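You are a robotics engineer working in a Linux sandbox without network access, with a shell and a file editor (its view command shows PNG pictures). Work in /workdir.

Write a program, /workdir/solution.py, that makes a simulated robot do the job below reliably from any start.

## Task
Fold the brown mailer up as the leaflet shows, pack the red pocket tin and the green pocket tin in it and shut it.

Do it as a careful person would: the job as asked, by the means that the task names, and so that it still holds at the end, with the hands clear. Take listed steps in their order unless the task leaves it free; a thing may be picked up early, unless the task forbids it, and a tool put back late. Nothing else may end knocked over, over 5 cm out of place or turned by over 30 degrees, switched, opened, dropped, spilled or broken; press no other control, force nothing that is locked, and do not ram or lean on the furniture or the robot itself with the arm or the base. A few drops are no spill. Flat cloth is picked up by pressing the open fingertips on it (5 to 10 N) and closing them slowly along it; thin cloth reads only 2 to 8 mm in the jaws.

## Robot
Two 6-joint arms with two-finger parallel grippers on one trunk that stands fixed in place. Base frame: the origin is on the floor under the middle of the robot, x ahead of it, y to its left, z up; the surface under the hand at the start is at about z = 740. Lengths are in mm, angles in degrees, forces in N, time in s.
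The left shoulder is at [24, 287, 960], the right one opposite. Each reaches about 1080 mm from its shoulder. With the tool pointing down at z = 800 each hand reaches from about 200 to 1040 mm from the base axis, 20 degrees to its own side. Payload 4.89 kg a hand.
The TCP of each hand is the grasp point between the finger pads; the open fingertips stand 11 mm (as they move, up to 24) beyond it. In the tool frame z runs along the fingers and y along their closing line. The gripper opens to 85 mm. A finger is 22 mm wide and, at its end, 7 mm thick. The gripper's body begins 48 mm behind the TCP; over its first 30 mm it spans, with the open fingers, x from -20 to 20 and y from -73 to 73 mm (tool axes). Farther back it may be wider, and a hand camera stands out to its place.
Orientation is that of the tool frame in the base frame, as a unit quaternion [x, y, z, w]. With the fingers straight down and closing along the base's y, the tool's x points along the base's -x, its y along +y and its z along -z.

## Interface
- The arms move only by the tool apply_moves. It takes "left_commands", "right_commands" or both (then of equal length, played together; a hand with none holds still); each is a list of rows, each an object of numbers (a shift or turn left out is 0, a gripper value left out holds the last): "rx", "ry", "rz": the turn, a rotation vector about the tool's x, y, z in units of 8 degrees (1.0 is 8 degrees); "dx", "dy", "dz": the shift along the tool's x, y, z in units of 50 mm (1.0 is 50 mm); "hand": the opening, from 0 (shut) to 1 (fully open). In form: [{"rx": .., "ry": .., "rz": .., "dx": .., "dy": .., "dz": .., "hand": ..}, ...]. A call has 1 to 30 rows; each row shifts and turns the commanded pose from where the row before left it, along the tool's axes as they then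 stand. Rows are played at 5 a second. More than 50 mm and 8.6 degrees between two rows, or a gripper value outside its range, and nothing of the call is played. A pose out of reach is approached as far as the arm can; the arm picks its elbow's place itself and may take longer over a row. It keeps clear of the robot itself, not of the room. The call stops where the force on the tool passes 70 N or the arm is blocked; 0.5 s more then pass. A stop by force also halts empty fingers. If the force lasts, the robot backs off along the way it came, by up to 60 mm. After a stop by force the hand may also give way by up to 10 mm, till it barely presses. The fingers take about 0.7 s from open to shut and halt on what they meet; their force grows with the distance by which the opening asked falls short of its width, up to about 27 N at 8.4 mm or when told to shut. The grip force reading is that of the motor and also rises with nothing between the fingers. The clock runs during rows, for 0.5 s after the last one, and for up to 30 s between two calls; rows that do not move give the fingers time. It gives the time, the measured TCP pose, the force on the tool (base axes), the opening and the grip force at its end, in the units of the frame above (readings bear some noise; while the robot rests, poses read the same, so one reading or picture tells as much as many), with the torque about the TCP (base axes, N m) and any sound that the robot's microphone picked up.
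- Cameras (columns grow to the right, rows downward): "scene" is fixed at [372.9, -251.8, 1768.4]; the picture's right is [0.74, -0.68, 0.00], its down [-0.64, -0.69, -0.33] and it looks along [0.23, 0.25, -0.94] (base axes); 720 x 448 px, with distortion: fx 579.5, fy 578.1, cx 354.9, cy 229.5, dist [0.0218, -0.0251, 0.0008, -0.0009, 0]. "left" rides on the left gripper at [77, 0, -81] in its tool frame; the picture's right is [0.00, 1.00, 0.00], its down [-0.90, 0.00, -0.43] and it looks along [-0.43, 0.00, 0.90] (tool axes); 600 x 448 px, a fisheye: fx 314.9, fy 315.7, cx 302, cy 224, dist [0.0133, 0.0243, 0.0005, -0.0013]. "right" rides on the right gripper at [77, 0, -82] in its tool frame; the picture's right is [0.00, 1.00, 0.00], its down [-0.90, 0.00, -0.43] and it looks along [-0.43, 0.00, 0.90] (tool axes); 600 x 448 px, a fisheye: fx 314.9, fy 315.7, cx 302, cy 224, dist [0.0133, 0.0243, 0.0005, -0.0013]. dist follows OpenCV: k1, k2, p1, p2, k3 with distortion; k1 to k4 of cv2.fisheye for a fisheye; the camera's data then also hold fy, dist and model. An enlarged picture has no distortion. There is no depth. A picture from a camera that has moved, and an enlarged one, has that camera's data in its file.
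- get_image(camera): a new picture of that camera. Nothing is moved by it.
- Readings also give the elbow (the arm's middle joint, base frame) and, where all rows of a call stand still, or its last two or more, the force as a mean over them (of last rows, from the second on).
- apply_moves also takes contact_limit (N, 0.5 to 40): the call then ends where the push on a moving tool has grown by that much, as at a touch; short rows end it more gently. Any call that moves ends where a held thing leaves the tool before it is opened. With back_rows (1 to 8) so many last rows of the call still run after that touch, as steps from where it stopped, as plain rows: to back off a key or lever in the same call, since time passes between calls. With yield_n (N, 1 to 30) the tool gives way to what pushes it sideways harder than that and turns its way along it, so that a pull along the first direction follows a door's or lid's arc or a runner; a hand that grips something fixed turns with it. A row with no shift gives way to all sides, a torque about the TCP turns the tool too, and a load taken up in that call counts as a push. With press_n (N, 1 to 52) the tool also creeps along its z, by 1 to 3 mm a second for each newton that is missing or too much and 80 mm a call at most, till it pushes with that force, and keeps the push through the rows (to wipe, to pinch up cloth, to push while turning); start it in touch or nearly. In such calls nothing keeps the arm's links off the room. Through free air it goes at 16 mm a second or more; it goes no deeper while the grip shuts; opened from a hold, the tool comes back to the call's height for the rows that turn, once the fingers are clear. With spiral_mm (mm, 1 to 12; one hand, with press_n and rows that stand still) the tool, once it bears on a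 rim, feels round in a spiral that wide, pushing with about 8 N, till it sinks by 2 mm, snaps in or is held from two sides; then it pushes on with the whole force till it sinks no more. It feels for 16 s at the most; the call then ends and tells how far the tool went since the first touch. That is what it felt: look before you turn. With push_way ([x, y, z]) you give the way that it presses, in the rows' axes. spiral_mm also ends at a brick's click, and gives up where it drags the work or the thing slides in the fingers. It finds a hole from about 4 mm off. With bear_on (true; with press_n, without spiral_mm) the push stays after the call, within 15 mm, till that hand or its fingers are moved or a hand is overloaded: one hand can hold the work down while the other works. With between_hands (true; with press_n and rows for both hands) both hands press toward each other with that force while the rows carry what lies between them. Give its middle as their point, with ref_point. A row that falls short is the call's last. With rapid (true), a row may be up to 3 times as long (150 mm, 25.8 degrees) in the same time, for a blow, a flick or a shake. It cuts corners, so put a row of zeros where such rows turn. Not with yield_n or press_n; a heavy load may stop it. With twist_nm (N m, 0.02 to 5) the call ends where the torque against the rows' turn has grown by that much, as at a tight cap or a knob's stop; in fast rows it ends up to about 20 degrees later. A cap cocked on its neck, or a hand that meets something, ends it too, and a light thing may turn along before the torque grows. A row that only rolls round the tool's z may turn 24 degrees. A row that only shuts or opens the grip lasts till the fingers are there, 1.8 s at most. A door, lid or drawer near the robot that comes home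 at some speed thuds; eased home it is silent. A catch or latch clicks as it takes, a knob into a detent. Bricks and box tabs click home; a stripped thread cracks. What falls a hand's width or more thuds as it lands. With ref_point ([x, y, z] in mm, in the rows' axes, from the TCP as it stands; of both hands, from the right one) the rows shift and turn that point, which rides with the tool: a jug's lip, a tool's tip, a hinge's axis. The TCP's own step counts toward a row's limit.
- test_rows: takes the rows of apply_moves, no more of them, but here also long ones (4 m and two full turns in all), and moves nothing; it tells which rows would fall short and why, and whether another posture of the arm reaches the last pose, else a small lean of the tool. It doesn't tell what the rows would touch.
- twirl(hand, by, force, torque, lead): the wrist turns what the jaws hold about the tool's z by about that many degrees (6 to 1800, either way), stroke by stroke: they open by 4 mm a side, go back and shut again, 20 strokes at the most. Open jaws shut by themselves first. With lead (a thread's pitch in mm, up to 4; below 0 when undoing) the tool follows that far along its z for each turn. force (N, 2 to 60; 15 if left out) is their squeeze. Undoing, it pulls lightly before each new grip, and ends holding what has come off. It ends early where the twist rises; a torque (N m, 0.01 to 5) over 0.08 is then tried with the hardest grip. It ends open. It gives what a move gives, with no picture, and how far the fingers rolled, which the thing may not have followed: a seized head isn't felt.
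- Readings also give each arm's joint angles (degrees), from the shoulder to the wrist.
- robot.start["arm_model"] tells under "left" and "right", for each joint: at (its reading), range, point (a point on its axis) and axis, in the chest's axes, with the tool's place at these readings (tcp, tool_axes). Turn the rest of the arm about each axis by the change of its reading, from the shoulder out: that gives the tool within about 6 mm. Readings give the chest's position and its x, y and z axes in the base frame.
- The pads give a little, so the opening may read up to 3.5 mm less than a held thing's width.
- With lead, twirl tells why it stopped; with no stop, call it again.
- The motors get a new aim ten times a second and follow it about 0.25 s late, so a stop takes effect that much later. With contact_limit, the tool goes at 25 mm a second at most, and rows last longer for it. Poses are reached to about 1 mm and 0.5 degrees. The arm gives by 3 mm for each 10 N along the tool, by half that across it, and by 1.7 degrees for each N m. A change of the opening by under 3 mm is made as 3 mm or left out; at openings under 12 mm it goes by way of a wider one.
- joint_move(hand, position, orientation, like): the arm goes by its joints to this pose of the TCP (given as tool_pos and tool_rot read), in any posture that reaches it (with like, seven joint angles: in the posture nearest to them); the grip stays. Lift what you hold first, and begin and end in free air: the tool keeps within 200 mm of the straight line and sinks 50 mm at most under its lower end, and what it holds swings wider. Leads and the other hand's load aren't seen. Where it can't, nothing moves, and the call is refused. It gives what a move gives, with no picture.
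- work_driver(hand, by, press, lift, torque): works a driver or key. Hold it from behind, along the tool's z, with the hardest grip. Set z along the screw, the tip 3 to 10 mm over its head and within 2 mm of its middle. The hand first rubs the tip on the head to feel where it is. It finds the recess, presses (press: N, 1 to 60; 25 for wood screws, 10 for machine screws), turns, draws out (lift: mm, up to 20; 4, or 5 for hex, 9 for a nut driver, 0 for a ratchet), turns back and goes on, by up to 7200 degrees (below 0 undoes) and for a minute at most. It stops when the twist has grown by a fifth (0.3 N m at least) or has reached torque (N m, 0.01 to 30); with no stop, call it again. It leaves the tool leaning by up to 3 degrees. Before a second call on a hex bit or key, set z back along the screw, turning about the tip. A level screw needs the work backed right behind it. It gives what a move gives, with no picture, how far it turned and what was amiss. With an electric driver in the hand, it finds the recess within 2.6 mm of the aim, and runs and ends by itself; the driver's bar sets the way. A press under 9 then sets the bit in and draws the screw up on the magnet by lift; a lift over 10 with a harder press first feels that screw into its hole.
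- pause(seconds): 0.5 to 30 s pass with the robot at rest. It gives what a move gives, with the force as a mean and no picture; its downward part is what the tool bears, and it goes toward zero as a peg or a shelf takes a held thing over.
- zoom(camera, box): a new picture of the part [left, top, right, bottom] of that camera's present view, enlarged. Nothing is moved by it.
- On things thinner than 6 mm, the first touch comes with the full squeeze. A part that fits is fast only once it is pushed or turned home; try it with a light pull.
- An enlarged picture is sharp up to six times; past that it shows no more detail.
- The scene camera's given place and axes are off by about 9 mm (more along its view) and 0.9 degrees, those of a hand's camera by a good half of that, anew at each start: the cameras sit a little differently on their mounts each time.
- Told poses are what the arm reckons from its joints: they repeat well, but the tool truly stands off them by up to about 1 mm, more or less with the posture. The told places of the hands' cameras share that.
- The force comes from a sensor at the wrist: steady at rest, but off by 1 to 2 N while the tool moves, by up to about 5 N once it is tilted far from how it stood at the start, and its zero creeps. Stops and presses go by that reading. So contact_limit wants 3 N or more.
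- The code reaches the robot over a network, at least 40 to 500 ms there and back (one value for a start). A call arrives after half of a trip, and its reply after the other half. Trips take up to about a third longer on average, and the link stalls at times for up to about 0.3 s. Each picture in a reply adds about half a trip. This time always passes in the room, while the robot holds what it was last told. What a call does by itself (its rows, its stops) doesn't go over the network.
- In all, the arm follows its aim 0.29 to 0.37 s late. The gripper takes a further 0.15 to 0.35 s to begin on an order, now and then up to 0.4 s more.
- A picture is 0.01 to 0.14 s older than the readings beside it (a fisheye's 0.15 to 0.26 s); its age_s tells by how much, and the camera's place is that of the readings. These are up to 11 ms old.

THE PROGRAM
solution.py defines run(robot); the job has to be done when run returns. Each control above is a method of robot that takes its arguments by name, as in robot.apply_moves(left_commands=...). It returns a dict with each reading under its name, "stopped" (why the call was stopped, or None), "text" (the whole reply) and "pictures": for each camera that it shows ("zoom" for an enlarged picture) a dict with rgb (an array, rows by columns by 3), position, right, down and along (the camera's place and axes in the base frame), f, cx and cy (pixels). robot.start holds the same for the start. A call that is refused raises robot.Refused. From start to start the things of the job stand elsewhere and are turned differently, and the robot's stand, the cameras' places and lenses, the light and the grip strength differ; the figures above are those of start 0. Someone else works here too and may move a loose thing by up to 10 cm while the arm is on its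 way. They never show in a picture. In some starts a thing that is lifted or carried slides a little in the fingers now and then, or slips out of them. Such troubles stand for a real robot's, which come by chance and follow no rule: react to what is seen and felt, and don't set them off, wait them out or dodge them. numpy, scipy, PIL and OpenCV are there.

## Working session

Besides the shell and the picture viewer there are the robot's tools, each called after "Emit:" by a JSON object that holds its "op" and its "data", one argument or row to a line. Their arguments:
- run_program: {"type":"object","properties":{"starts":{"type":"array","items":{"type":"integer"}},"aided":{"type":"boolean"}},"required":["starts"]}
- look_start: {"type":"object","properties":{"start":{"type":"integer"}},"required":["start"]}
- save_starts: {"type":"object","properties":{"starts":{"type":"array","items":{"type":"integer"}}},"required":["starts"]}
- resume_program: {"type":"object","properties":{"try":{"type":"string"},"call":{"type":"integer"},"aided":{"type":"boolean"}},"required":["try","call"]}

Start 0 reads:
time_s: 0.0
left_tool_pos: [540.1, 149.1, 1012.7]
left_tool_rot: [0.0, 1.0, 0.0, 0.0]
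left_contact_force: [0.0, 0.0, 0.0]
left_moment: [0.0, 0.0, 0.0]
left_grip_width: 85.2
left_grip_force: 0.2
left_joint angles: [15.3, 8.6, 0.0, 100.1, 108.7, 90.0, 15.3]
left_elbow: [119.0, 395.9, 1380.1]
right_tool_pos: [546.6, -273.3, 1036.0]
right_tool_rot: [0.0, 1.0, 0.0, 0.0]
right_contact_force: [0.0, 0.0, 0.0]
right_moment: [0.0, 0.0, 0.0]
right_grip_width: 85.2
right_grip_force: 0.0
right_joint angles: [1.5, 1.8, 0.0, 104.0, 105.8, 90.0, 1.5]
right_elbow: [73.1, -413.1, 1385.0]
chest position: [-0.1, 0.0, 960.1]
chest axes: [[1.0, -0.0002, 0.0], [0.0002, 1.0, 0.0], [0.0, 0.0, 1.0]]
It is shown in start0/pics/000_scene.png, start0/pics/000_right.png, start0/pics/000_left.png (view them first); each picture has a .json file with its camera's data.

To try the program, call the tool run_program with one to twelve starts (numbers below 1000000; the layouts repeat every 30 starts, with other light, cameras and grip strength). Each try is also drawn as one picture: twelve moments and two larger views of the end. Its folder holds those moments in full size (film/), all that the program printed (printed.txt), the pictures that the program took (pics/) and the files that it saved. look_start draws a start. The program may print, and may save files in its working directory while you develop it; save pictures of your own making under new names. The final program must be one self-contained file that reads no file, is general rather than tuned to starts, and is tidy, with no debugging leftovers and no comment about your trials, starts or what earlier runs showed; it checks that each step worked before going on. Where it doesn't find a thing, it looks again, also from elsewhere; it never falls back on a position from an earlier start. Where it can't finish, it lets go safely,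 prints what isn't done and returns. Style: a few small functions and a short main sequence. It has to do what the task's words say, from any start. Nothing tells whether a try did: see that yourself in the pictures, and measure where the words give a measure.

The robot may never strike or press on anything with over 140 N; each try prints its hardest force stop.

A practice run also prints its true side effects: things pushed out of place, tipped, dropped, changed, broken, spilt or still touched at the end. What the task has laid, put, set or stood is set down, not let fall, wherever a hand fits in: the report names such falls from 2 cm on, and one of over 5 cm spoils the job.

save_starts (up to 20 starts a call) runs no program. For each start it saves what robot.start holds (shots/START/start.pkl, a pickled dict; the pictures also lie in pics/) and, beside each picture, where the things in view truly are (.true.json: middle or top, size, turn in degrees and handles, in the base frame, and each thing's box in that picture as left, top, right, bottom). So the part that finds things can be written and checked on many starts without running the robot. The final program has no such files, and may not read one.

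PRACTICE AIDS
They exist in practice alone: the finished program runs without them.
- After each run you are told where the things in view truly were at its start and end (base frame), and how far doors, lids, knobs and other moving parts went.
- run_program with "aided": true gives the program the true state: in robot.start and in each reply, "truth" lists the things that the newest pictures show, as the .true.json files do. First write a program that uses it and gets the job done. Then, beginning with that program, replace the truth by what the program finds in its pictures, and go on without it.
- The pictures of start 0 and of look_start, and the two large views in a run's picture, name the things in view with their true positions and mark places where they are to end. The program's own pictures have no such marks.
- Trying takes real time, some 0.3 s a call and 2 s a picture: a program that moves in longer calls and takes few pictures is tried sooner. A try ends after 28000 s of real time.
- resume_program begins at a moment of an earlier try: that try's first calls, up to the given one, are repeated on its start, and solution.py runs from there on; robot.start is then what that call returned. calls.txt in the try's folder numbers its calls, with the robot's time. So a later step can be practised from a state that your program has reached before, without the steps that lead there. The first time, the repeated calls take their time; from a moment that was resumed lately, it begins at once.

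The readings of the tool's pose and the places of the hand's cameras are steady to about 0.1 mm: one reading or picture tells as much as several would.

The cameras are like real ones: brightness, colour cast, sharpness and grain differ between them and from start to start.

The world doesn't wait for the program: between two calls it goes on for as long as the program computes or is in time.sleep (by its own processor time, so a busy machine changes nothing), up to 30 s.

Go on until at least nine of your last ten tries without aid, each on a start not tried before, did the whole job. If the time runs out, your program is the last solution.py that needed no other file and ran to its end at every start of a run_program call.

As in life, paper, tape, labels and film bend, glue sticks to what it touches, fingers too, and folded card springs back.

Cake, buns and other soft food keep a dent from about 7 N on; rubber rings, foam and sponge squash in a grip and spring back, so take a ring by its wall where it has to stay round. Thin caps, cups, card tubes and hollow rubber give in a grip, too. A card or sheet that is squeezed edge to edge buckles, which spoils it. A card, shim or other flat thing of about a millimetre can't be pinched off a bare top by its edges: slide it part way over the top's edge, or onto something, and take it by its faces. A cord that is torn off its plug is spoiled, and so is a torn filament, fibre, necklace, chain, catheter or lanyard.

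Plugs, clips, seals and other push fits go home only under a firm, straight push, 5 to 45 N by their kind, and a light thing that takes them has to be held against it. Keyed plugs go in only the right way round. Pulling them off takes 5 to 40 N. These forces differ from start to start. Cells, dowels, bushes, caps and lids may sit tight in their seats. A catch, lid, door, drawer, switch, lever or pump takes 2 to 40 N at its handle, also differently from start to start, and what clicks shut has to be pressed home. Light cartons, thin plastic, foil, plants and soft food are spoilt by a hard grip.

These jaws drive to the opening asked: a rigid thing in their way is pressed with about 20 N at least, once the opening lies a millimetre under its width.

```bash
cd /workdir; ls -laR . | head -50; cat start0/pics/*.json; nproc; free -g; python3 -V
```

```text
.:
total 16
drwxr-xr-x  4 agent agent 4096 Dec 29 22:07 .
drwxr-xr-x 22 root  root  4096 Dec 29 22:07 ..
drwxr-xr-x  2 agent agent 4096 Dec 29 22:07 pics
drwxr-xr-x  3 agent agent 4096 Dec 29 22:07 start0

./pics:
total 8
drwxr-xr-x 2 agent agent 4096 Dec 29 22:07 .
drwxr-xr-x 4 agent agent 4096 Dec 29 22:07 ..

./start0:
total 12
drwxr-xr-x 3 agent agent 4096 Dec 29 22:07 .
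drwxr-xr-x 4 agent agent 4096 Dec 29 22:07 ..
drwxr-xr-x 2 agent agent 4096 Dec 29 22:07 pics

./start0/pics:
total 1136
drwxr-xr-x 2 agent agent   4096 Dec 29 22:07 .
drwxr-xr-x 3 agent agent   4096 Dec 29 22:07 ..
-rw-r--r-- 1 agent agent    267 Jan  1  1970 000_left.json
-rw-r--r-- 1 agent agent 326398 Jan  1  1970 000_left.png
-rw-r--r-- 1 agent agent    268 Jan  1  1970 000_right.json
-rw-r--r-- 1 agent agent 379731 Jan  1  1970 000_right.png
-rw-r--r-- 1 agent agent    275 Jan  1  1970 000_scene.json
-rw-r--r-- 1 agent agent 433170 Jan  1  1970 000_scene.png
{"position": [462.9, 148.6, 1094.4], "right": [0.001, 1.0, -0.0006], "down": [0.9019, -0.0006, 0.432], "along": [0.432, -0.001, -0.9019], "f": 314.9, "cx": 302.0, "cy": 224.0, "fy": 315.7, "dist": [0.0133, 0.0243, 0.0005, -0.0013], "model": "fisheye", "age_s": 0.185}{"position": [470.2, -274.1, 1116.7], "right": [0.0005, 1.0, -0.0011], "down": [0.9022, 0.0, 0.4312], "along": [0.4312, -0.0012, -0.9022], "f": 314.9, "cx": 302.0, "cy": 224.0, "fy": 315.7, "dist": [0.0133, 0.0243, 0.0005, -0.0013], "model": "fisheye", "age_s": 0.169}{"position": [372.9, -251.8, 1768.4], "right": [0.7363, -0.6766, 0.0], "down": [-0.6376, -0.6939, -0.3345], "along": [0.2264, 0.2463, -0.9424], "f": 579.5, "cx": 354.9, "cy": 229.5, "fy": 578.1, "dist": [0.0218, -0.0251, 0.0008, -0.0009, 0], "model": "radial", "age_s": 0.09}2
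               total        used        free      shared  buff/cache   available
Mem:               3           0           3           0           0           3
Swap:              0           0           0
Python 3.13.15
```

View /workdir/start0/pics/000_scene.png

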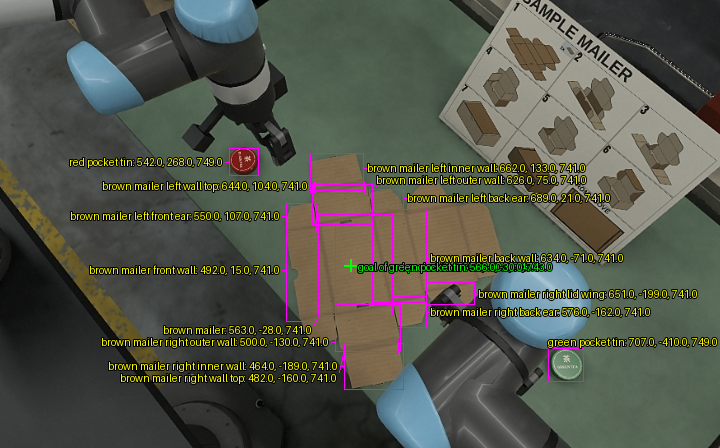

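View /workdir/start0/pics/000_left.png

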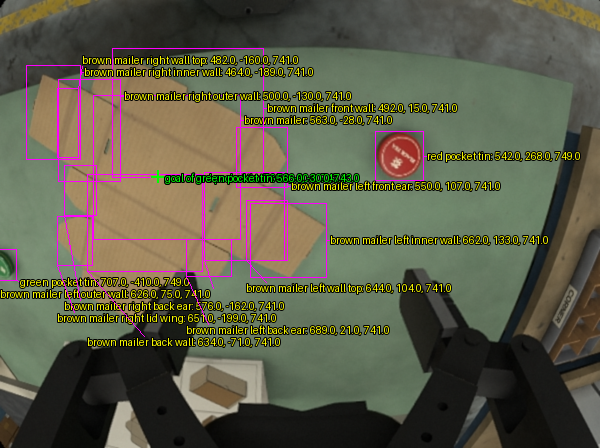

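View /workdir/start0/pics/000_right.png

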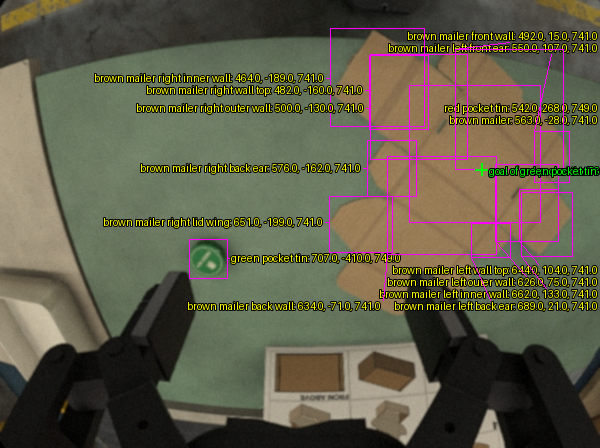

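Emit:
{"op": "save_starts", "data": {
  "starts": [0,1,2,3,4,5,6,7,8,9,10,11,12,13,14,15,16,17,18,19]
}}

```text
shots/0: start.pkl, pics/000_scene.true.json, pics/000_right.true.json, pics/000_left.true.json
shots/1: start.pkl, pics/000_scene.true.json, pics/000_right.true.json, pics/000_left.true.json
shots/2: start.pkl, pics/000_scene.true.json, pics/000_right.true.json, pics/000_left.true.json
shots/3: start.pkl, pics/000_scene.true.json, pics/000_right.true.json, pics/000_left.true.json
shots/4: start.pkl, pics/000_scene.true.json, pics/000_right.true.json, pics/000_left.true.json
shots/5: start.pkl, pics/000_scene.true.json, pics/000_right.true.json, pics/000_left.true.json
shots/6: start.pkl, pics/000_scene.true.json, pics/000_right.true.json, pics/000_left.true.json
shots/7: start.pkl, pics/000_scene.true.json, pics/000_right.true.json, pics/000_left.true.json
shots/8: start.pkl, pics/000_scene.true.json, pics/000_right.true.json, pics/000_left.true.json
shots/9: start.pkl, pics/000_scene.true.json, pics/000_right.true.json, pics/000_left.true.json
shots/10: start.pkl, pics/000_scene.true.json, pics/000_right.true.json, pics/000_left.true.json
shots/11: start.pkl, pics/000_scene.true.json, pics/000_right.true.json, pics/000_left.true.json
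shots/12: start.pkl, pics/000_scene.true.json, pics/000_right.true.json, pics/000_left.true.json
shots/13: start.pkl, pics/000_scene.true.json, pics/000_right.true.json, pics/000_left.true.json
shots/14: start.pkl, pics/000_scene.true.json, pics/000_right.true.json, pics/000_left.true.json
shots/15: start.pkl, pics/000_scene.true.json, pics/000_right.true.json, pics/000_left.true.json
shots/16: start.pkl, pics/000_scene.true.json, pics/000_right.true.json, pics/000_left.true.json
shots/17: start.pkl, pics/000_scene.true.json, pics/000_right.true.json, pics/000_left.true.json
shots/18: start.pkl, pics/000_scene.true.json, pics/000_right.true.json, pics/000_left.true.json
shots/19: start.pkl, pics/000_scene.true.json, pics/000_right.true.json, pics/000_left.true.json
```

```bash
cd /workdir; ls shots shots/0 shots/0/pics; cat shots/0/pics/*scene*.true.json
```

```text
shots:
0
1
10
11
12
13
14
15
16
17
18
19
2
3
4
5
6
7
8
9

shots/0:
pics
start.pkl

shots/0/pics:
000_left.json
000_left.png
000_left.true.json
000_right.json
000_right.png
000_right.true.json
000_scene.json
000_scene.png
000_scene.true.json
{"time_s": 0.0, "things": [{"name": "brown mailer", "centre": [563.0, -28.0, 741.0], "size": [176.0, 103.0, 3.0], "yaw": -121.0, "tilt": 0, "foot_top_z": [740.0, 743.0], "box": [318, 214, 392, 315]}, {"name": "red pocket tin", "centre": [542.0, 268.0, 749.0], "size": [54.0, 54.0, 18.0], "yaw": -123.0, "tilt": 0, "foot_top_z": [740.0, 758.0], "box": [229, 148, 258, 175]}, {"name": "brown mailer inside", "top": [566.0, -30.0, 743.0], "size": [132.0, 76.0], "yaw": -121.0}, {"name": "green pocket tin", "centre": [707.0, -410.0, 749.0], "size": [54.0, 54.0, 18.0], "yaw": -42.0, "tilt": 0, "foot_top_z": [740.0, 758.0], "box": [548, 348, 583, 381]}, {"name": "brown mailer left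 front ear", "centre": [550.0, 107.0, 741.0], "handles": [[562.0, 119.0, 741.0]], "moves": "turns", "axis": [0.85, -0.52, 0.0], "pivot": [536.0, 88.0, 741.0], "now": -0.0, "shut_open": [90.0, 0.0], "box": [286, 203, 316, 231]}, {"name": "brown mailer left wall top", "centre": [644.0, 104.0, 741.0], "moves": "turns", "axis": [0.85, -0.52, 0.0], "pivot": [642.0, 101.0, 741.0], "now": -0.0, "shut_open": [90.0, 0.0], "box": [314, 181, 364, 193]}, {"name": "brown mailer left outer wall", "centre": [626.0, 75.0, 741.0], "moves": "turns", "axis": [0.85, -0.52, 0.0], "pivot": [609.0, 48.0, 741.0], "now": -0.0, "shut_open": [90.0, 0.0], "box": [312, 184, 372, 224]}, {"name": "brown mailer left inner wall", "centre": [662.0, 133.0, 741.0], "handles": [[674.0, 153.0, 741.0]], "moves": "turns", "axis": [0.85, -0.52, 0.0], "pivot": [646.0, 107.0, 741.0], "now": -0.0, "shut_open": [90.0, 0.0], "box": [310, 153, 363, 190]}, {"name": "brown mailer front wall", "centre": [492.0, 15.0, 741.0], "moves": "turns", "axis": [0.52, 0.85, 0.0], "pivot": [519.0, -1.0, 741.0], "now": 0.0, "shut_open": [90.0, 0.0], "box": [286, 225, 335, 321]}, {"name": "brown mailer right back ear", "centre": [576.0, -162.0, 741.0], "handles": [[564.0, -174.0, 741.0]], "moves": "turns", "axis": [-0.85, 0.52, 0.0], "pivot": [590.0, -144.0, 741.0], "now": 0.0, "shut_open": [90.0, 0.0], "box": [393, 296, 426, 327]}, {"name": "brown mailer right inner wall", "centre": [464.0, -189.0, 741.0], "handles": [[452.0, -209.0, 741.0]], "moves": "turns", "axis": [-0.85, 0.52, 0.0], "pivot": [481.0, -163.0, 741.0], "now": -0.0, "shut_open": [90.0, 0.0], "box": [344, 343, 403, 389]}, {"name": "brown mailer right lid wing", "centre": [651.0, -199.0, 741.0], "handles": [[647.0, -224.0, 741.0]], "moves": "turns", "axis": [-0.85, 0.52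, 0.0], "pivot": [662.0, -178.0, 741.0], "now": 0.0, "shut_open": [90.0, 0.0], "box": [426, 282, 474, 304]}, {"name": "brown mailer right wall top", "centre": [482.0, -160.0, 741.0], "moves": "turns", "axis": [-0.85, 0.52, 0.0], "pivot": [484.0, -157.0, 741.0], "now": -0.0, "shut_open": [90.0, 0.0], "box": [343, 339, 398, 353]}, {"name": "brown mailer right outer wall", "centre": [500.0, -130.0, 741.0], "moves": "turns", "axis": [-0.85, 0.52, 0.0], "pivot": [517.0, -103.0, 741.0], "now": -0.0, "shut_open": [90.0, 0.0], "box": [335, 304, 400, 351]}, {"name": "brown mailer left back ear", "centre": [689.0, 21.0, 741.0], "handles": [[694.0, 38.0, 741.0]], "moves": "turns", "axis": [0.85, -0.52, 0.0], "pivot": [679.0, 1.0, 741.0], "now": 0.0, "shut_open": [90.0, 0.0], "box": [369, 189, 403, 215]}, {"name": "brown mailer back wall", "centre": [634.0, -71.0, 741.0], "moves": "turns", "axis": [-0.52, -0.85, 0.0], "pivot": [607.0, -55.0, 741.0], "now": -0.0, "shut_open": [90.0, 0.0], "box": [372, 209, 426, 302]}]}
```

```bash
cd /workdir; python3 -c "
import json,pickle
for c in ['scene','left','right']:
    d=json.load(open(f'shots/0/pics/000_{c}.true.json'))
    print(c)
    for t in d['things']: print('  ',{k:v for k,v in t.items() if k!='box'})
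s=pickle.load(open('shots/0/start.pkl','rb'))
for k,v in s.items():
    if k!='pictures': print(k,v)
print({k:{a:(b if a!='rgb' else b.shape) for a,b in v.items()} for k,v in s['pictures'].items()})
"; pip list 2>/dev/null
```

```text
scene
   {'name': 'brown mailer', 'centre': [563.0, -28.0, 741.0], 'size': [176.0, 103.0, 3.0], 'yaw': -121.0, 'tilt': 0, 'foot_top_z': [740.0, 743.0]}
   {'name': 'red pocket tin', 'centre': [542.0, 268.0, 749.0], 'size': [54.0, 54.0, 18.0], 'yaw': -123.0, 'tilt': 0, 'foot_top_z': [740.0, 758.0]}
   {'name': 'brown mailer inside', 'top': [566.0, -30.0, 743.0], 'size': [132.0, 76.0], 'yaw': -121.0}
   {'name': 'green pocket tin', 'centre': [707.0, -410.0, 749.0], 'size': [54.0, 54.0, 18.0], 'yaw': -42.0, 'tilt': 0, 'foot_top_z': [740.0, 758.0]}
   {'name': 'brown mailer left front ear', 'centre': [550.0, 107.0, 741.0], 'handles': [[562.0, 119.0, 741.0]], 'moves': 'turns', 'axis': [0.85, -0.52, 0.0], 'pivot': [536.0, 88.0, 741.0], 'now': -0.0, 'shut_open': [90.0, 0.0]}
   {'name': 'brown mailer left wall top', 'centre': [644.0, 104.0, 741.0], 'moves': 'turns', 'axis': [0.85, -0.52, 0.0], 'pivot': [642.0, 101.0, 741.0], 'now': -0.0, 'shut_open': [90.0, 0.0]}
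   {'name': 'brown mailer left outer wall', 'centre': [626.0, 75.0, 741.0], 'moves': 'turns', 'axis': [0.85, -0.52, 0.0], 'pivot': [609.0, 48.0, 741.0], 'now': -0.0, 'shut_open': [90.0, 0.0]}
   {'name': 'brown mailer left inner wall', 'centre': [662.0, 133.0, 741.0], 'handles': [[674.0, 153.0, 741.0]], 'moves': 'turns', 'axis': [0.85, -0.52, 0.0], 'pivot': [646.0, 107.0, 741.0], 'now': -0.0, 'shut_open': [90.0, 0.0]}
   {'name': 'brown mailer front wall', 'centre': [492.0, 15.0, 741.0], 'moves': 'turns', 'axis': [0.52, 0.85, 0.0], 'pivot': [519.0, -1.0, 741.0], 'now': 0.0, 'shut_open': [90.0, 0.0]}
   {'name': 'brown mailer right back ear', 'centre': [576.0, -162.0, 741.0], 'handles': [[564.0, -174.0, 741.0]], 'moves': 'turns', 'axis': [-0.85, 0.52, 0.0], 'pivot': [590.0, -144.0, 741.0], 'now': 0.0, 'shut_open': [90.0, 0.0]}
   {'name': 'brown mailer right inner wall', 'centre': [464.0, -189.0, 741.0], 'handles': [[452.0, -209.0, 741.0]], 'moves': 'turns', 'axis': [-0.85, 0.52, 0.0], 'pivot': [481.0, -163.0, 741.0], 'now': -0.0, 'shut_open': [90.0, 0.0]}
   {'name': 'brown mailer right lid wing', 'centre': [651.0, -199.0, 741.0], 'handles': [[647.0, -224.0, 741.0]], 'moves': 'turns', 'axis': [-0.85, 0.52, 0.0], 'pivot': [662.0, -178.0, 741.0], 'now': 0.0, 'shut_open': [90.0, 0.0]}
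   {'name': 'brown mailer right wall top', 'centre': [482.0, -160.0, 741.0], 'moves': 'turns', 'axis': [-0.85, 0.52, 0.0], 'pivot': [484.0, -157.0, 741.0], 'now': -0.0, 'shut_open': [90.0, 0.0]}
   {'name': 'brown mailer right outer wall', 'centre': [500.0, -130.0, 741.0], 'moves': 'turns', 'axis': [-0.85, 0.52, 0.0], 'pivot': [517.0, -103.0, 741.0], 'now': -0.0, 'shut_open': [90.0, 0.0]}
   {'name': 'brown mailer left back ear', 'centre': [689.0, 21.0, 741.0], 'handles': [[694.0, 38.0, 741.0]], 'moves': 'turns', 'axis': [0.85, -0.52, 0.0], 'pivot': [679.0, 1.0, 741.0], 'now': 0.0, 'shut_open': [90.0, 0.0]}
   {'name': 'brown mailer back wall', 'centre': [634.0, -71.0, 741.0], 'moves': 'turns', 'axis': [-0.52, -0.85, 0.0], 'pivot': [607.0, -55.0, 741.0], 'now': -0.0, 'shut_open': [90.0, 0.0]}
left
   {'name': 'brown mailer', 'centre': [563.0, -28.0, 741.0], 'size': [176.0, 103.0, 3.0], 'yaw': -121.0, 'tilt': 0, 'foot_top_z': [740.0, 743.0]}
   {'name': 'red pocket tin', 'centre': [542.0, 268.0, 749.0], 'size': [54.0, 54.0, 18.0], 'yaw': -123.0, 'tilt': 0, 'foot_top_z': [740.0, 758.0]}
   {'name': 'brown mailer inside', 'top': [566.0, -30.0, 743.0], 'size': [132.0, 76.0], 'yaw': -121.0}
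   {'name': 'green pocket tin', 'centre': [707.0, -410.0, 749.0], 'size': [54.0, 54.0, 18.0], 'yaw': -42.0, 'tilt': 0, 'foot_top_z': [740.0, 758.0]}
   {'name': 'brown mailer left front ear', 'centre': [550.0, 107.0, 741.0], 'handles': [[562.0, 119.0, 741.0]], 'moves': 'turns', 'axis': [0.85, -0.52, 0.0], 'pivot': [536.0, 88.0, 741.0], 'now': -0.0, 'shut_open': [90.0, 0.0]}
   {'name': 'brown mailer left wall top', 'centre': [644.0, 104.0, 741.0], 'moves': 'turns', 'axis': [0.85, -0.52, 0.0], 'pivot': [642.0, 101.0, 741.0], 'now': -0.0, 'shut_open': [90.0, 0.0]}
   {'name': 'brown mailer left outer wall', 'centre': [626.0, 75.0, 741.0], 'moves': 'turns', 'axis': [0.85, -0.52, 0.0], 'pivot': [609.0, 48.0, 741.0], 'now': -0.0, 'shut_open': [90.0, 0.0]}
   {'name': 'brown mailer left inner wall', 'centre': [662.0, 133.0, 741.0], 'handles': [[674.0, 153.0, 741.0]], 'moves': 'turns', 'axis': [0.85, -0.52, 0.0], 'pivot': [646.0, 107.0, 741.0], 'now': -0.0, 'shut_open': [90.0, 0.0]}
   {'name': 'brown mailer front wall', 'centre': [492.0, 15.0, 741.0], 'moves': 'turns', 'axis': [0.52, 0.85, 0.0], 'pivot': [519.0, -1.0, 741.0], 'now': 0.0, 'shut_open': [90.0, 0.0]}
   {'name': 'brown mailer right back ear', 'centre': [576.0, -162.0, 741.0], 'handles': [[564.0, -174.0, 741.0]], 'moves': 'turns', 'axis': [-0.85, 0.52, 0.0], 'pivot': [590.0, -144.0, 741.0], 'now': 0.0, 'shut_open': [90.0, 0.0]}
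   {'name': 'brown mailer right inner wall', 'centre': [464.0, -189.0, 741.0], 'handles': [[452.0, -209.0, 741.0]], 'moves': 'turns', 'axis': [-0.85, 0.52, 0.0], 'pivot': [481.0, -163.0, 741.0], 'now': -0.0, 'shut_open': [90.0, 0.0]}
   {'name': 'brown mailer right lid wing', 'centre': [651.0, -199.0, 741.0], 'handles': [[647.0, -224.0, 741.0]], 'moves': 'turns', 'axis': [-0.85, 0.52, 0.0], 'pivot': [662.0, -178.0, 741.0], 'now': 0.0, 'shut_open': [90.0, 0.0]}
   {'name': 'brown mailer right wall top', 'centre': [482.0, -160.0, 741.0], 'moves': 'turns', 'axis': [-0.85, 0.52, 0.0], 'pivot': [484.0, -157.0, 741.0], 'now': -0.0, 'shut_open': [90.0, 0.0]}
   {'name': 'brown mailer right outer wall', 'centre': [500.0, -130.0, 741.0], 'moves': 'turns', 'axis': [-0.85, 0.52, 0.0], 'pivot': [517.0, -103.0, 741.0], 'now': -0.0, 'shut_open': [90.0, 0.0]}
   {'name': 'brown mailer left back ear', 'centre': [689.0, 21.0, 741.0], 'handles': [[694.0, 38.0, 741.0]], 'moves': 'turns', 'axis': [0.85, -0.52, 0.0], 'pivot': [679.0, 1.0, 741.0], 'now': 0.0, 'shut_open': [90.0, 0.0]}
   {'name': 'brown mailer back wall', 'centre': [634.0, -71.0, 741.0], 'moves': 'turns', 'axis': [-0.52, -0.85, 0.0], 'pivot': [607.0, -55.0, 741.0], 'now': -0.0, 'shut_open': [90.0, 0.0]}
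right
   {'name': 'brown mailer', 'centre': [563.0, -28.0, 741.0], 'size': [176.0, 103.0, 3.0], 'yaw': -121.0, 'tilt': 0, 'foot_top_z': [740.0, 743.0]}
   {'name': 'red pocket tin', 'centre': [542.0, 268.0, 749.0], 'size': [54.0, 54.0, 18.0], 'yaw': -123.0, 'tilt': 0, 'foot_top_z': [740.0, 758.0]}
   {'name': 'brown mailer inside', 'top': [566.0, -30.0, 743.0], 'size': [132.0, 76.0], 'yaw': -121.0}
   {'name': 'green pocket tin', 'centre': [707.0, -410.0, 749.0], 'size': [54.0, 54.0, 18.0], 'yaw': -42.0, 'tilt': 0, 'foot_top_z': [740.0, 758.0]}
   {'name': 'brown mailer left front ear', 'centre': [550.0, 107.0, 741.0], 'handles': [[562.0, 119.0, 741.0]], 'moves': 'turns', 'axis': [0.85, -0.52, 0.0], 'pivot': [536.0, 88.0, 741.0], 'now': -0.0, 'shut_open': [90.0, 0.0]}
   {'name': 'brown mailer left wall top', 'centre': [644.0, 104.0, 741.0], 'moves': 'turns', 'axis': [0.85, -0.52, 0.0], 'pivot': [642.0, 101.0, 741.0], 'now': -0.0, 'shut_open': [90.0, 0.0]}
   {'name': 'brown mailer left outer wall', 'centre': [626.0, 75.0, 741.0], 'moves': 'turns', 'axis': [0.85, -0.52, 0.0], 'pivot': [609.0, 48.0, 741.0], 'now': -0.0, 'shut_open': [90.0, 0.0]}
   {'name': 'brown mailer left inner wall', 'centre': [662.0, 133.0, 741.0], 'handles': [[674.0, 153.0, 741.0]], 'moves': 'turns', 'axis': [0.85, -0.52, 0.0], 'pivot': [646.0, 107.0, 741.0], 'now': -0.0, 'shut_open': [90.0, 0.0]}
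   {'name': 'brown mailer front wall', 'centre': [492.0, 15.0, 741.0], 'moves': 'turns', 'axis': [0.52, 0.85, 0.0], 'pivot': [519.0, -1.0, 741.0], 'now': 0.0, 'shut_open': [90.0, 0.0]}
   {'name': 'brown mailer right back ear', 'centre': [576.0, -162.0, 741.0], 'handles': [[564.0, -174.0, 741.0]], 'moves': 'turns', 'axis': [-0.85, 0.52, 0.0], 'pivot': [590.0, -144.0, 741.0], 'now': 0.0, 'shut_open': [90.0, 0.0]}
   {'name': 'brown mailer right inner wall', 'centre': [464.0, -189.0, 741.0], 'handles': [[452.0, -209.0, 741.0]], 'moves': 'turns', 'axis': [-0.85, 0.52, 0.0], 'pivot': [481.0, -163.0, 741.0], 'now': -0.0, 'shut_open': [90.0, 0.0]}
   {'name': 'brown mailer right lid wing', 'centre': [651.0, -199.0, 741.0], 'handles': [[647.0, -224.0, 741.0]], 'moves': 'turns', 'axis': [-0.85, 0.52, 0.0], 'pivot': [662.0, -178.0, 741.0], 'now': 0.0, 'shut_open': [90.0, 0.0]}
   {'name': 'brown mailer right wall top', 'centre': [482.0, -160.0, 741.0], 'moves': 'turns', 'axis': [-0.85, 0.52, 0.0], 'pivot': [484.0, -157.0, 741.0], 'now': -0.0, 'shut_open': [90.0, 0.0]}
   {'name': 'brown mailer right outer wall', 'centre': [500.0, -130.0, 741.0], 'moves': 'turns', 'axis': [-0.85, 0.52, 0.0], 'pivot': [517.0, -103.0, 741.0], 'now': -0.0, 'shut_open': [90.0, 0.0]}
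   {'name': 'brown mailer left back ear', 'centre': [689.0, 21.0, 741.0], 'handles': [[694.0, 38.0, 741.0]], 'moves': 'turns', 'axis': [0.85, -0.52, 0.0], 'pivot': [679.0, 1.0, 741.0], 'now': 0.0, 'shut_open': [90.0, 0.0]}
   {'name': 'brown mailer back wall', 'centre': [634.0, -71.0, 741.0], 'moves': 'turns', 'axis': [-0.52, -0.85, 0.0], 'pivot': [607.0, -55.0, 741.0], 'now': -0.0, 'shut_open': [90.0, 0.0]}
stopped None
text time_s: 0.0
left_tool_pos: [540.1, 149.1, 1012.7]
left_tool_rot: [0.0, 1.0, 0.0, 0.0]
left_contact_force: [0.0, 0.0, 0.0]
left_moment: [0.0, 0.0, 0.0]
left_grip_width: 85.2
left_grip_force: 0.2
left_joint angles: [15.3, 8.6, 0.0, 100.1, 108.7, 90.0, 15.3]
left_elbow: [119.0, 395.9, 1380.1]
right_tool_pos: [546.6, -273.3, 1036.0]
right_tool_rot: [0.0, 1.0, 0.0, 0.0]
right_contact_force: [0.0, 0.0, 0.0]
right_moment: [0.0, 0.0, 0.0]
right_grip_width: 85.2
right_grip_force: 0.0
right_joint angles: [1.5, 1.8, 0.0, 104.0, 105.8, 90.0, 1.5]
right_elbow: [73.1, -413.1, 1385.0]
chest position: [-0.1, 0.0, 960.1]
chest axes: [[1.0, -0.0002, 0.0], [0.0002, 1.0, 0.0], [0.0, 0.0, 1.0]]
time_s 0.0
left_tool_pos [540.1, 149.1, 1012.7]
left_tool_rot [0.0, 1.0, 0.0, 0.0]
left_contact_force [0.0, 0.0, 0.0]
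left_moment [0.0, 0.0, 0.0]
left_grip_width 85.2
left_grip_force 0.2
left_joint angles [15.3, 8.6, 0.0, 100.1, 108.7, 90.0, 15.3]
left_elbow [119.0, 395.9, 1380.1]
right_tool_pos [546.6, -273.3, 1036.0]
right_tool_rot [0.0, 1.0, 0.0, 0.0]
right_contact_force [0.0, 0.0, 0.0]
right_moment [0.0, 0.0, 0.0]
right_grip_width 85.2
right_grip_force 0.0
right_joint angles [1.5, 1.8, 0.0, 104.0, 105.8, 90.0, 1.5]
right_elbow [73.1, -413.1, 1385.0]
chest position [-0.1, 0.0, 960.1]
chest axes [[1.0, -0.0002, 0.0], [0.0002, 1.0, 0.0], [0.0, 0.0, 1.0]]
arm_model {'left': {'at': [15.35, 8.58, 0.0, 100.1, 108.7, 90.0, 15.34], 'range': [[-170.0, 170.0], [-95.0, 112.0], [0.0, 0.0], [2.0, 164.0], [-66.0, 273.0], [-170.0, 170.0], [-175.0, 175.0]], 'point': [[60.0, 420.0, 0.0], [23.5, 286.9, 0.0], [23.5, 286.9, 0.0], [119.3, 396.5, 420.2], [477.4, 298.2, 294.7], [443.8, 175.7, 294.7], [540.3, 149.2, 194.7]], 'axis': [[0.0, 0.0, -1.0], [0.2647, 0.9643, 0.0], [0.0, 0.0, 0.0], [0.2647, 0.9643, 0.0], [-0.2647, -0.9643, 0.0], [0.9643, -0.2647, 0.0003], [-0.0003, 0.0001, 1.0]], 'slides': [False, False, False, False, False, False, False], 'tcp': [540.3, 149.2, 52.7], 'tool_axes': [[-1.0, 0.0001, -0.0003], [0.0001, 1.0, -0.0001], [0.0003, -0.0001, -1.0]]}, 'right': {'at': [1.51, 1.78, 0.0, 104.01, 105.75, 90.02, 1.47], 'range': [[-170.0, 170.0], [-95.0, 112.0], [0.0, 0.0], [2.0, 164.0], [-66.0, 273.0], [-170.0, 170.0], [-175.0, 175.0]], 'point': [[60.0, -420.0, 0.0], [56.4, -282.0, 0.0], [56.4, -282.0, 0.0], [73.0, -412.7, 424.8], [450.1, -402.7, 318.1], [446.8, -275.8, 318.1], [546.7, -273.2, 218.0]], 'axis': [[0.0, 0.0, 1.0], [-0.0264, 0.9997, 0.0], [0.0, 0.0, 0.0], [-0.0264, 0.9997, 0.0], [0.0264, -0.9997, 0.0], [-0.9997, -0.0264, 0.0008], [-0.0007, -0.0004, -1.0]], 'slides': [False, False, False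, False, False, False, False], 'tcp': [546.5, -273.2, 76.0], 'tool_axes': [[-1.0, -0.0007, 0.0007], [-0.0007, 1.0, -0.0004], [-0.0007, -0.0004, -1.0]]}}
{'scene': {'position': array([ 372.9, -251.8, 1768.4]), 'right': array([ 0.7363, -0.6766,  0.    ]), 'down': array([-0.6376, -0.6939, -0.3345]), 'along': array([ 0.2264,  0.2463, -0.9424]), 'f': 579.5, 'cx': 354.9, 'cy': 229.5, 'fy': 578.1, 'dist': array([ 0.0218, -0.0251,  0.0008, -0.0009,  0.    ]), 'model': 'radial', 'age_s': 0.09, 'rgb': (448, 720, 3)}, 'right': {'position': array([ 470.2, -274.1, 1116.7]), 'right': array([ 5.0e-04,  1.0e+00, -1.1e-03]), 'down': array([0.9022, 0.    , 0.4312]), 'along': array([ 0.4312, -0.0012, -0.9022]), 'f': 314.9, 'cx': 302.0, 'cy': 224.0, 'fy': 315.7, 'dist': array([ 0.0133,  0.0243,  0.0005, -0.0013]), 'model': 'fisheye', 'age_s': 0.169, 'rgb': (448, 600, 3)}, 'left': {'position': array([ 462.9,  148.6, 1094.4]), 'right': array([ 1.e-03,  1.e+00, -6.e-04]), 'down': array([ 9.019e-01, -6.000e-04,  4.320e-01]), 'along': array([ 0.432 , -0.001 , -0.9019]), 'f': 314.9, 'cx': 302.0, 'cy': 224.0, 'fy': 315.7, 'dist': array([ 0.0133,  0.0243,  0.0005, -0.0013]), 'model': 'fisheye', 'age_s': 0.185, 'rgb': (448, 600, 3)}}
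```

```bash
cd /workdir; mkdir -p tmp; python3 -c "
from PIL import Image
for k in range(2):
    W=Image.new('RGB',(720*3,448*3))
    for i in range(9):
        W.paste(Image.open(f'shots/{k*9+i}/pics/000_scene.png'),(720*(i%3),448*(i//3)))
    W.save(f'tmp/m{k}.png')
"
```

```text
(no output)
```

View /workdir/tmp/m0.png

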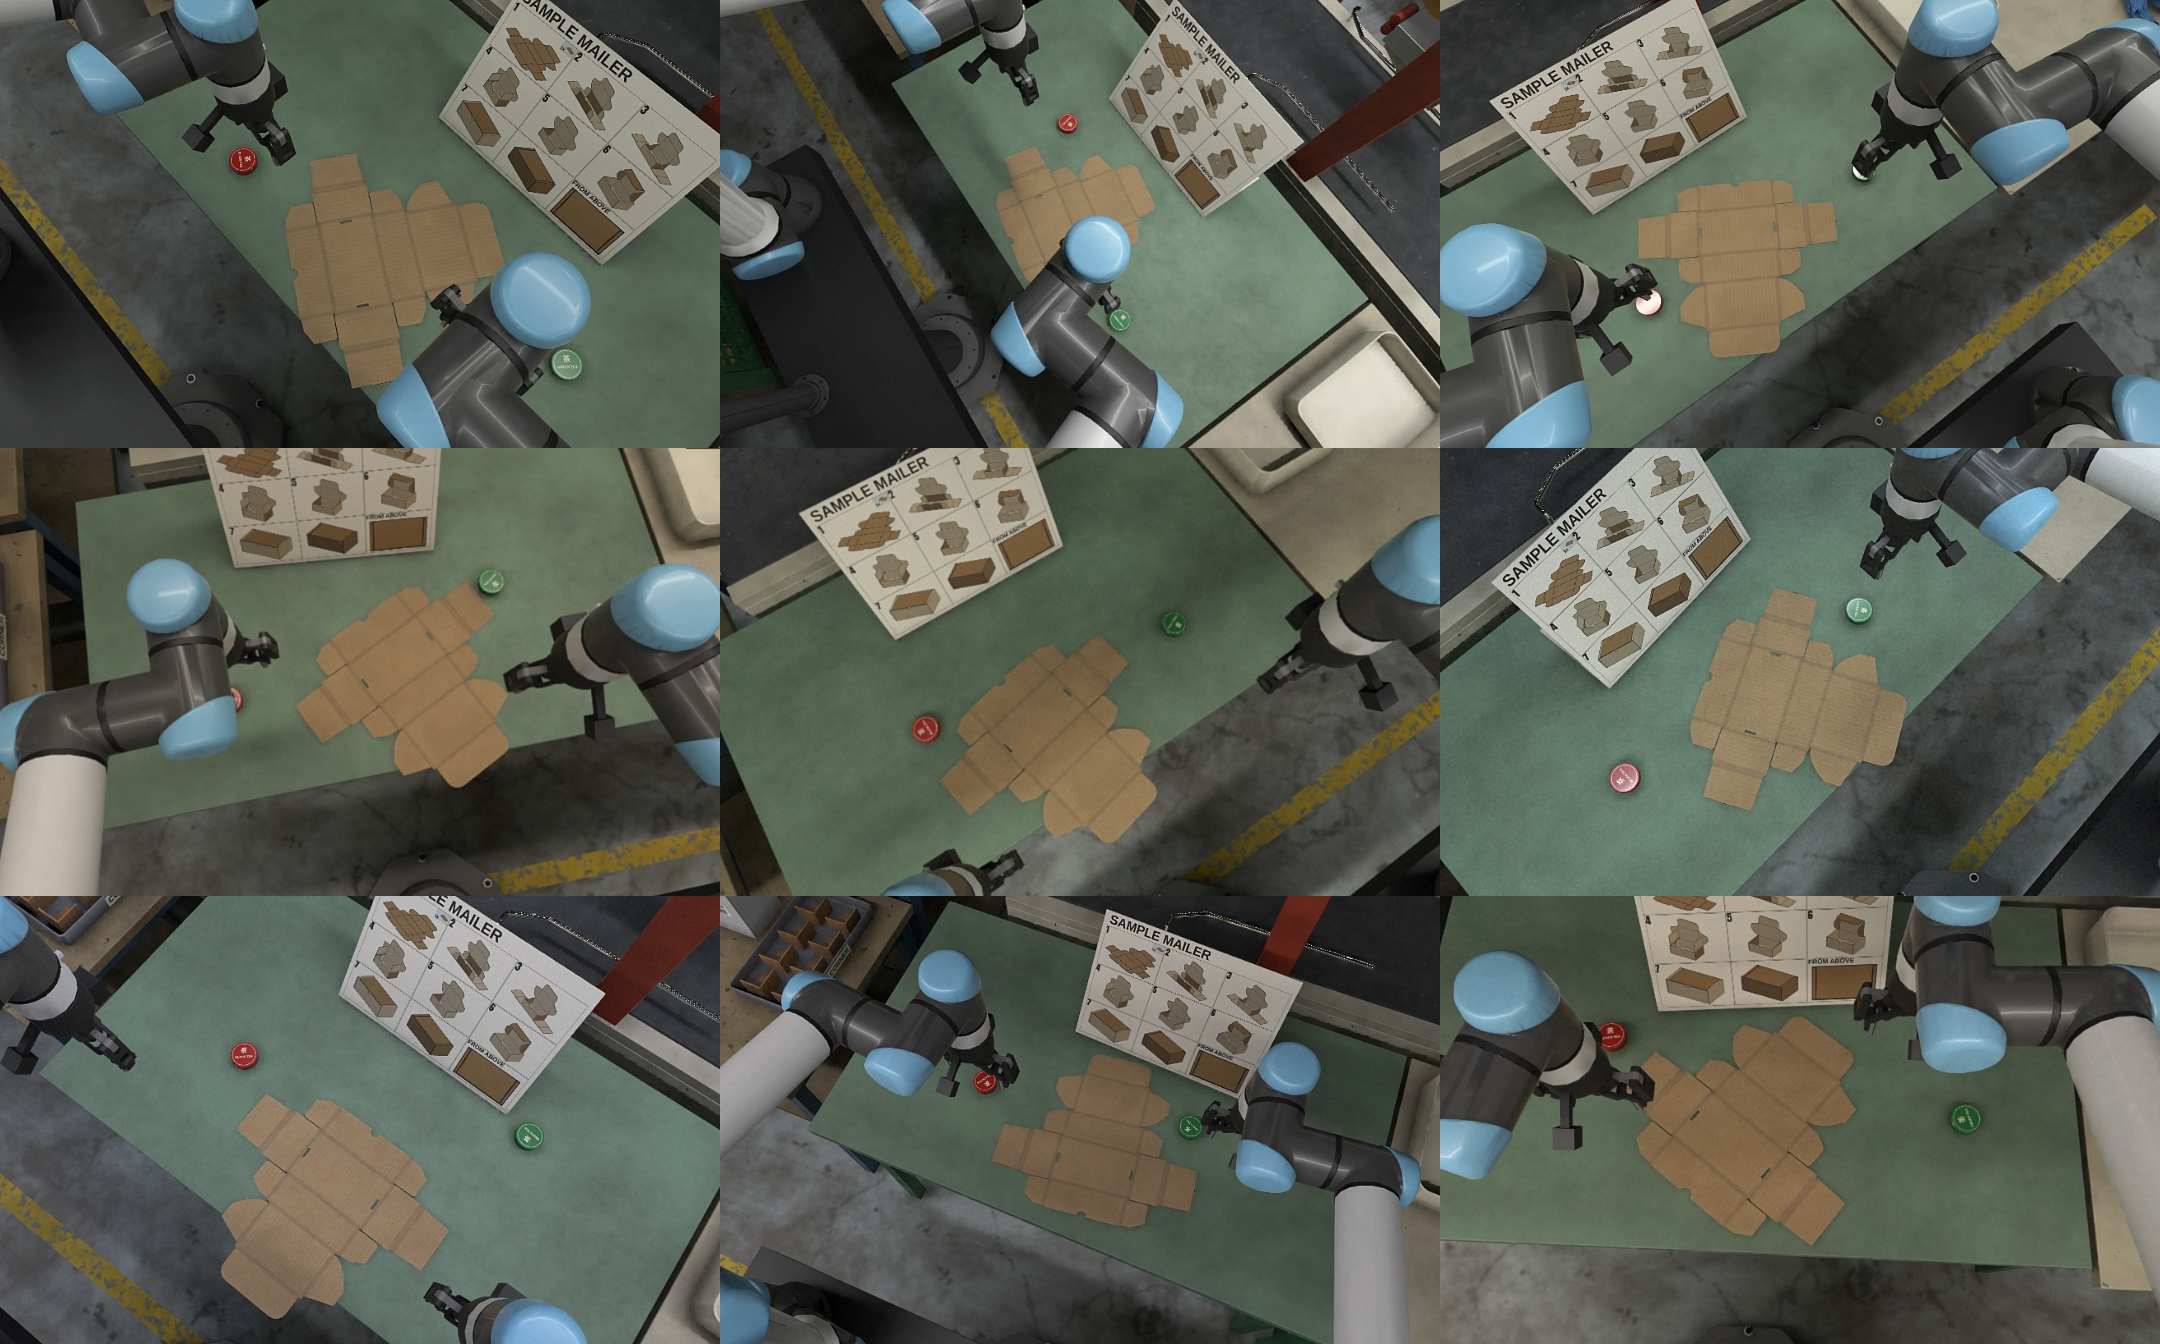

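View /workdir/tmp/m1.png

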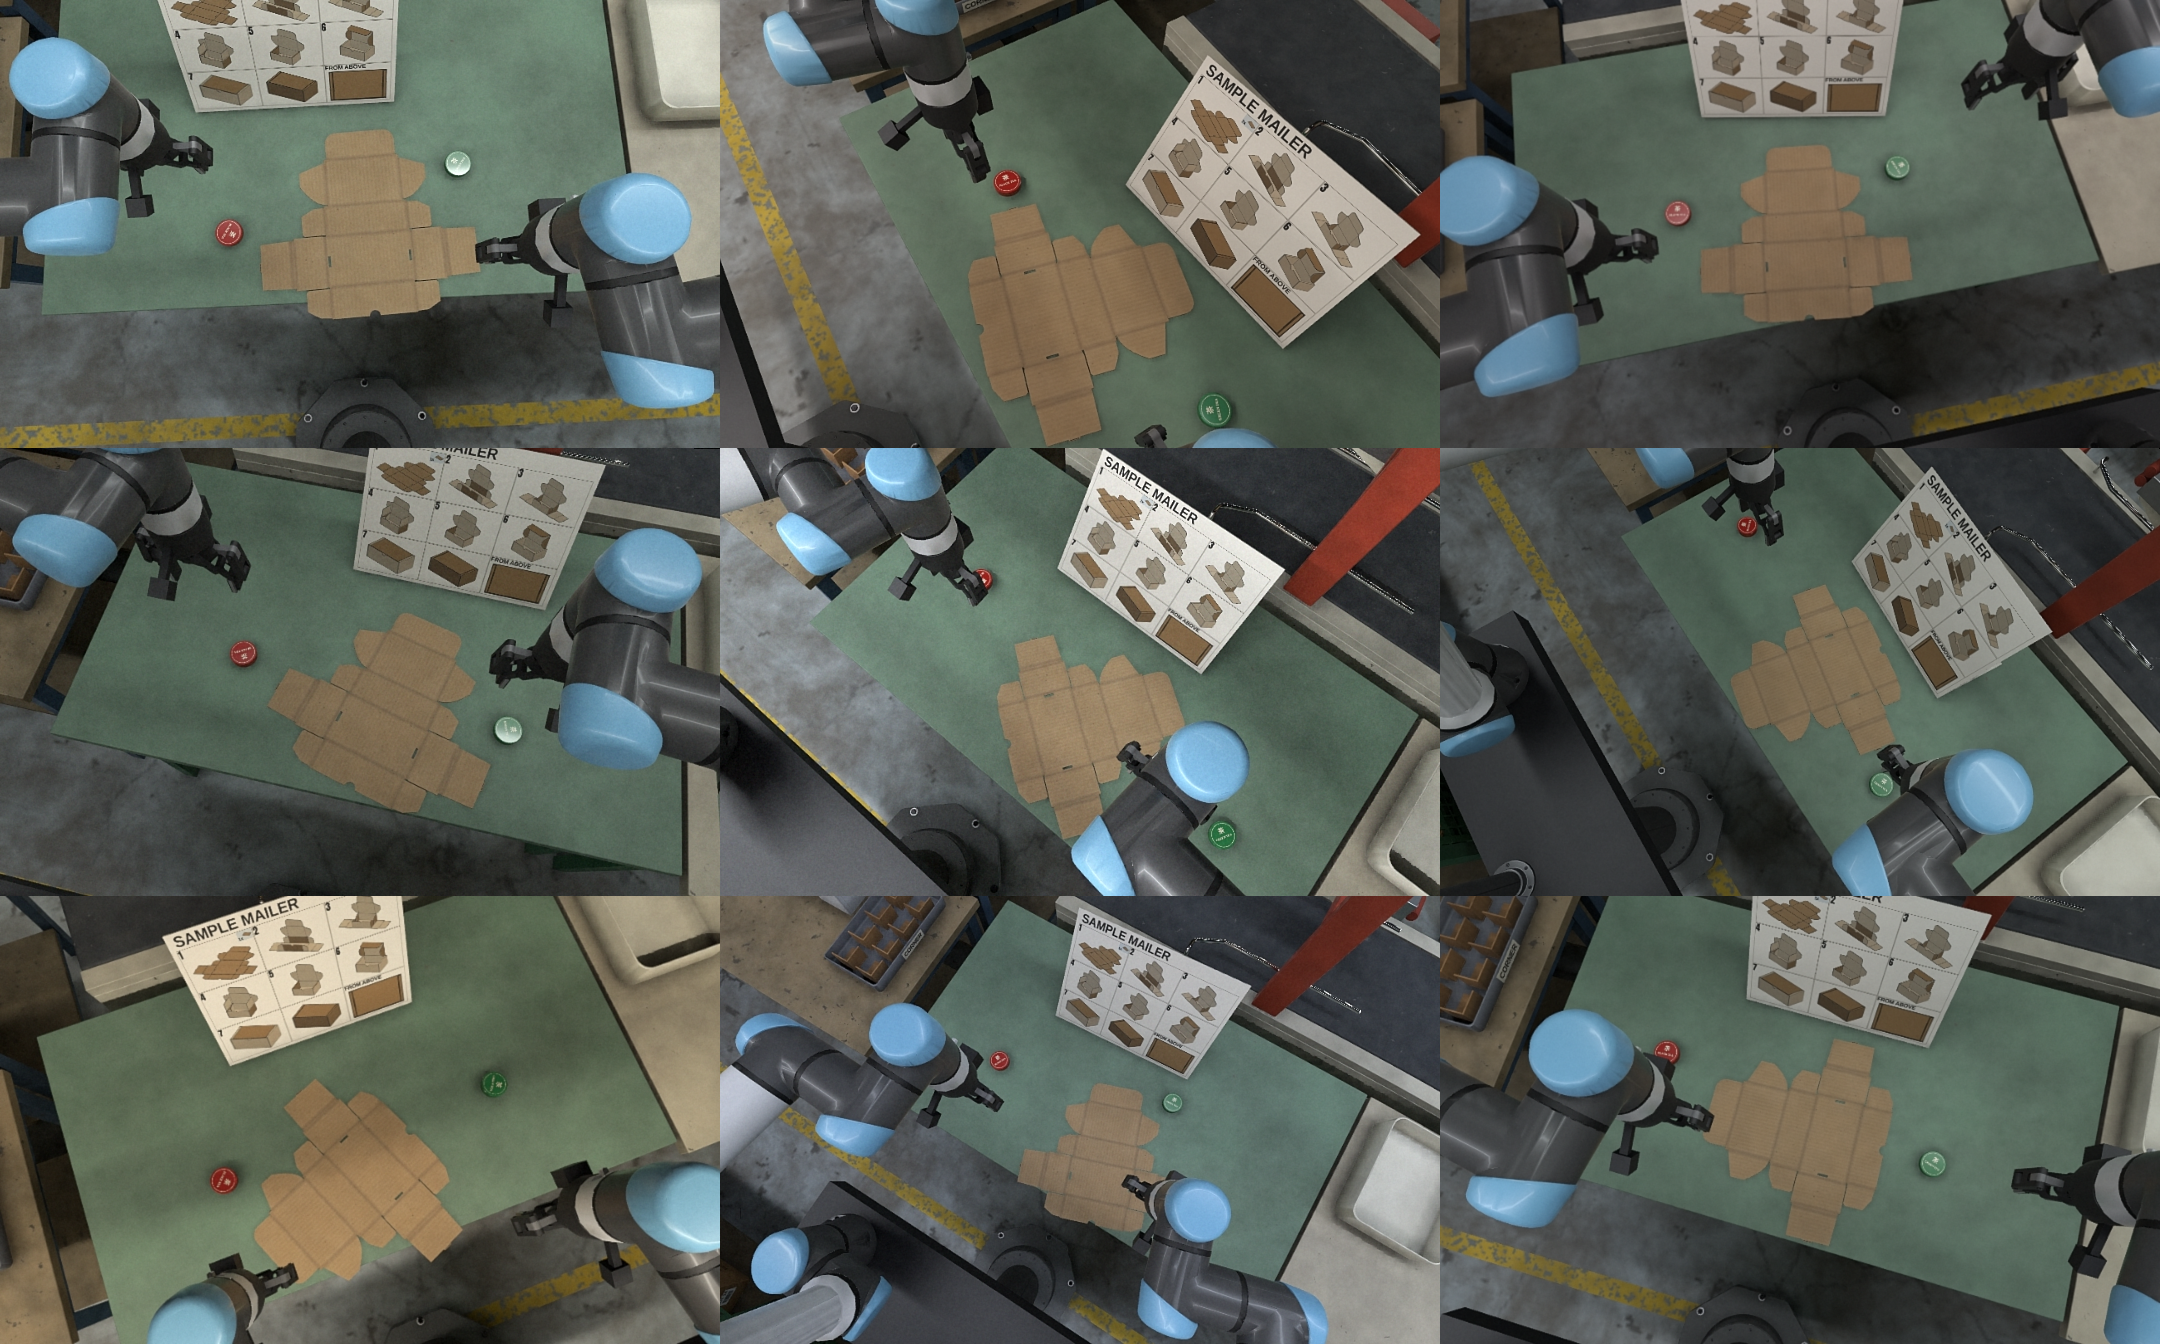

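Emit:
{"op": "save_starts", "data": {
  "starts": [20,21,22,23,24,25,26,27,28,29]
}}

```text
shots/20: start.pkl, pics/000_scene.true.json, pics/000_right.true.json, pics/000_left.true.json
shots/21: start.pkl, pics/000_scene.true.json, pics/000_right.true.json, pics/000_left.true.json
shots/22: start.pkl, pics/000_scene.true.json, pics/000_right.true.json, pics/000_left.true.json
shots/23: start.pkl, pics/000_scene.true.json, pics/000_right.true.json, pics/000_left.true.json
shots/24: start.pkl, pics/000_scene.true.json, pics/000_right.true.json, pics/000_left.true.json
shots/25: start.pkl, pics/000_scene.true.json, pics/000_right.true.json, pics/000_left.true.json
shots/26: start.pkl, pics/000_scene.true.json, pics/000_right.true.json, pics/000_left.true.json
shots/27: start.pkl, pics/000_scene.true.json, pics/000_right.true.json, pics/000_left.true.json
shots/28: start.pkl, pics/000_scene.true.json, pics/000_right.true.json, pics/000_left.true.json
shots/29: start.pkl, pics/000_scene.true.json, pics/000_right.true.json, pics/000_left.true.json
```

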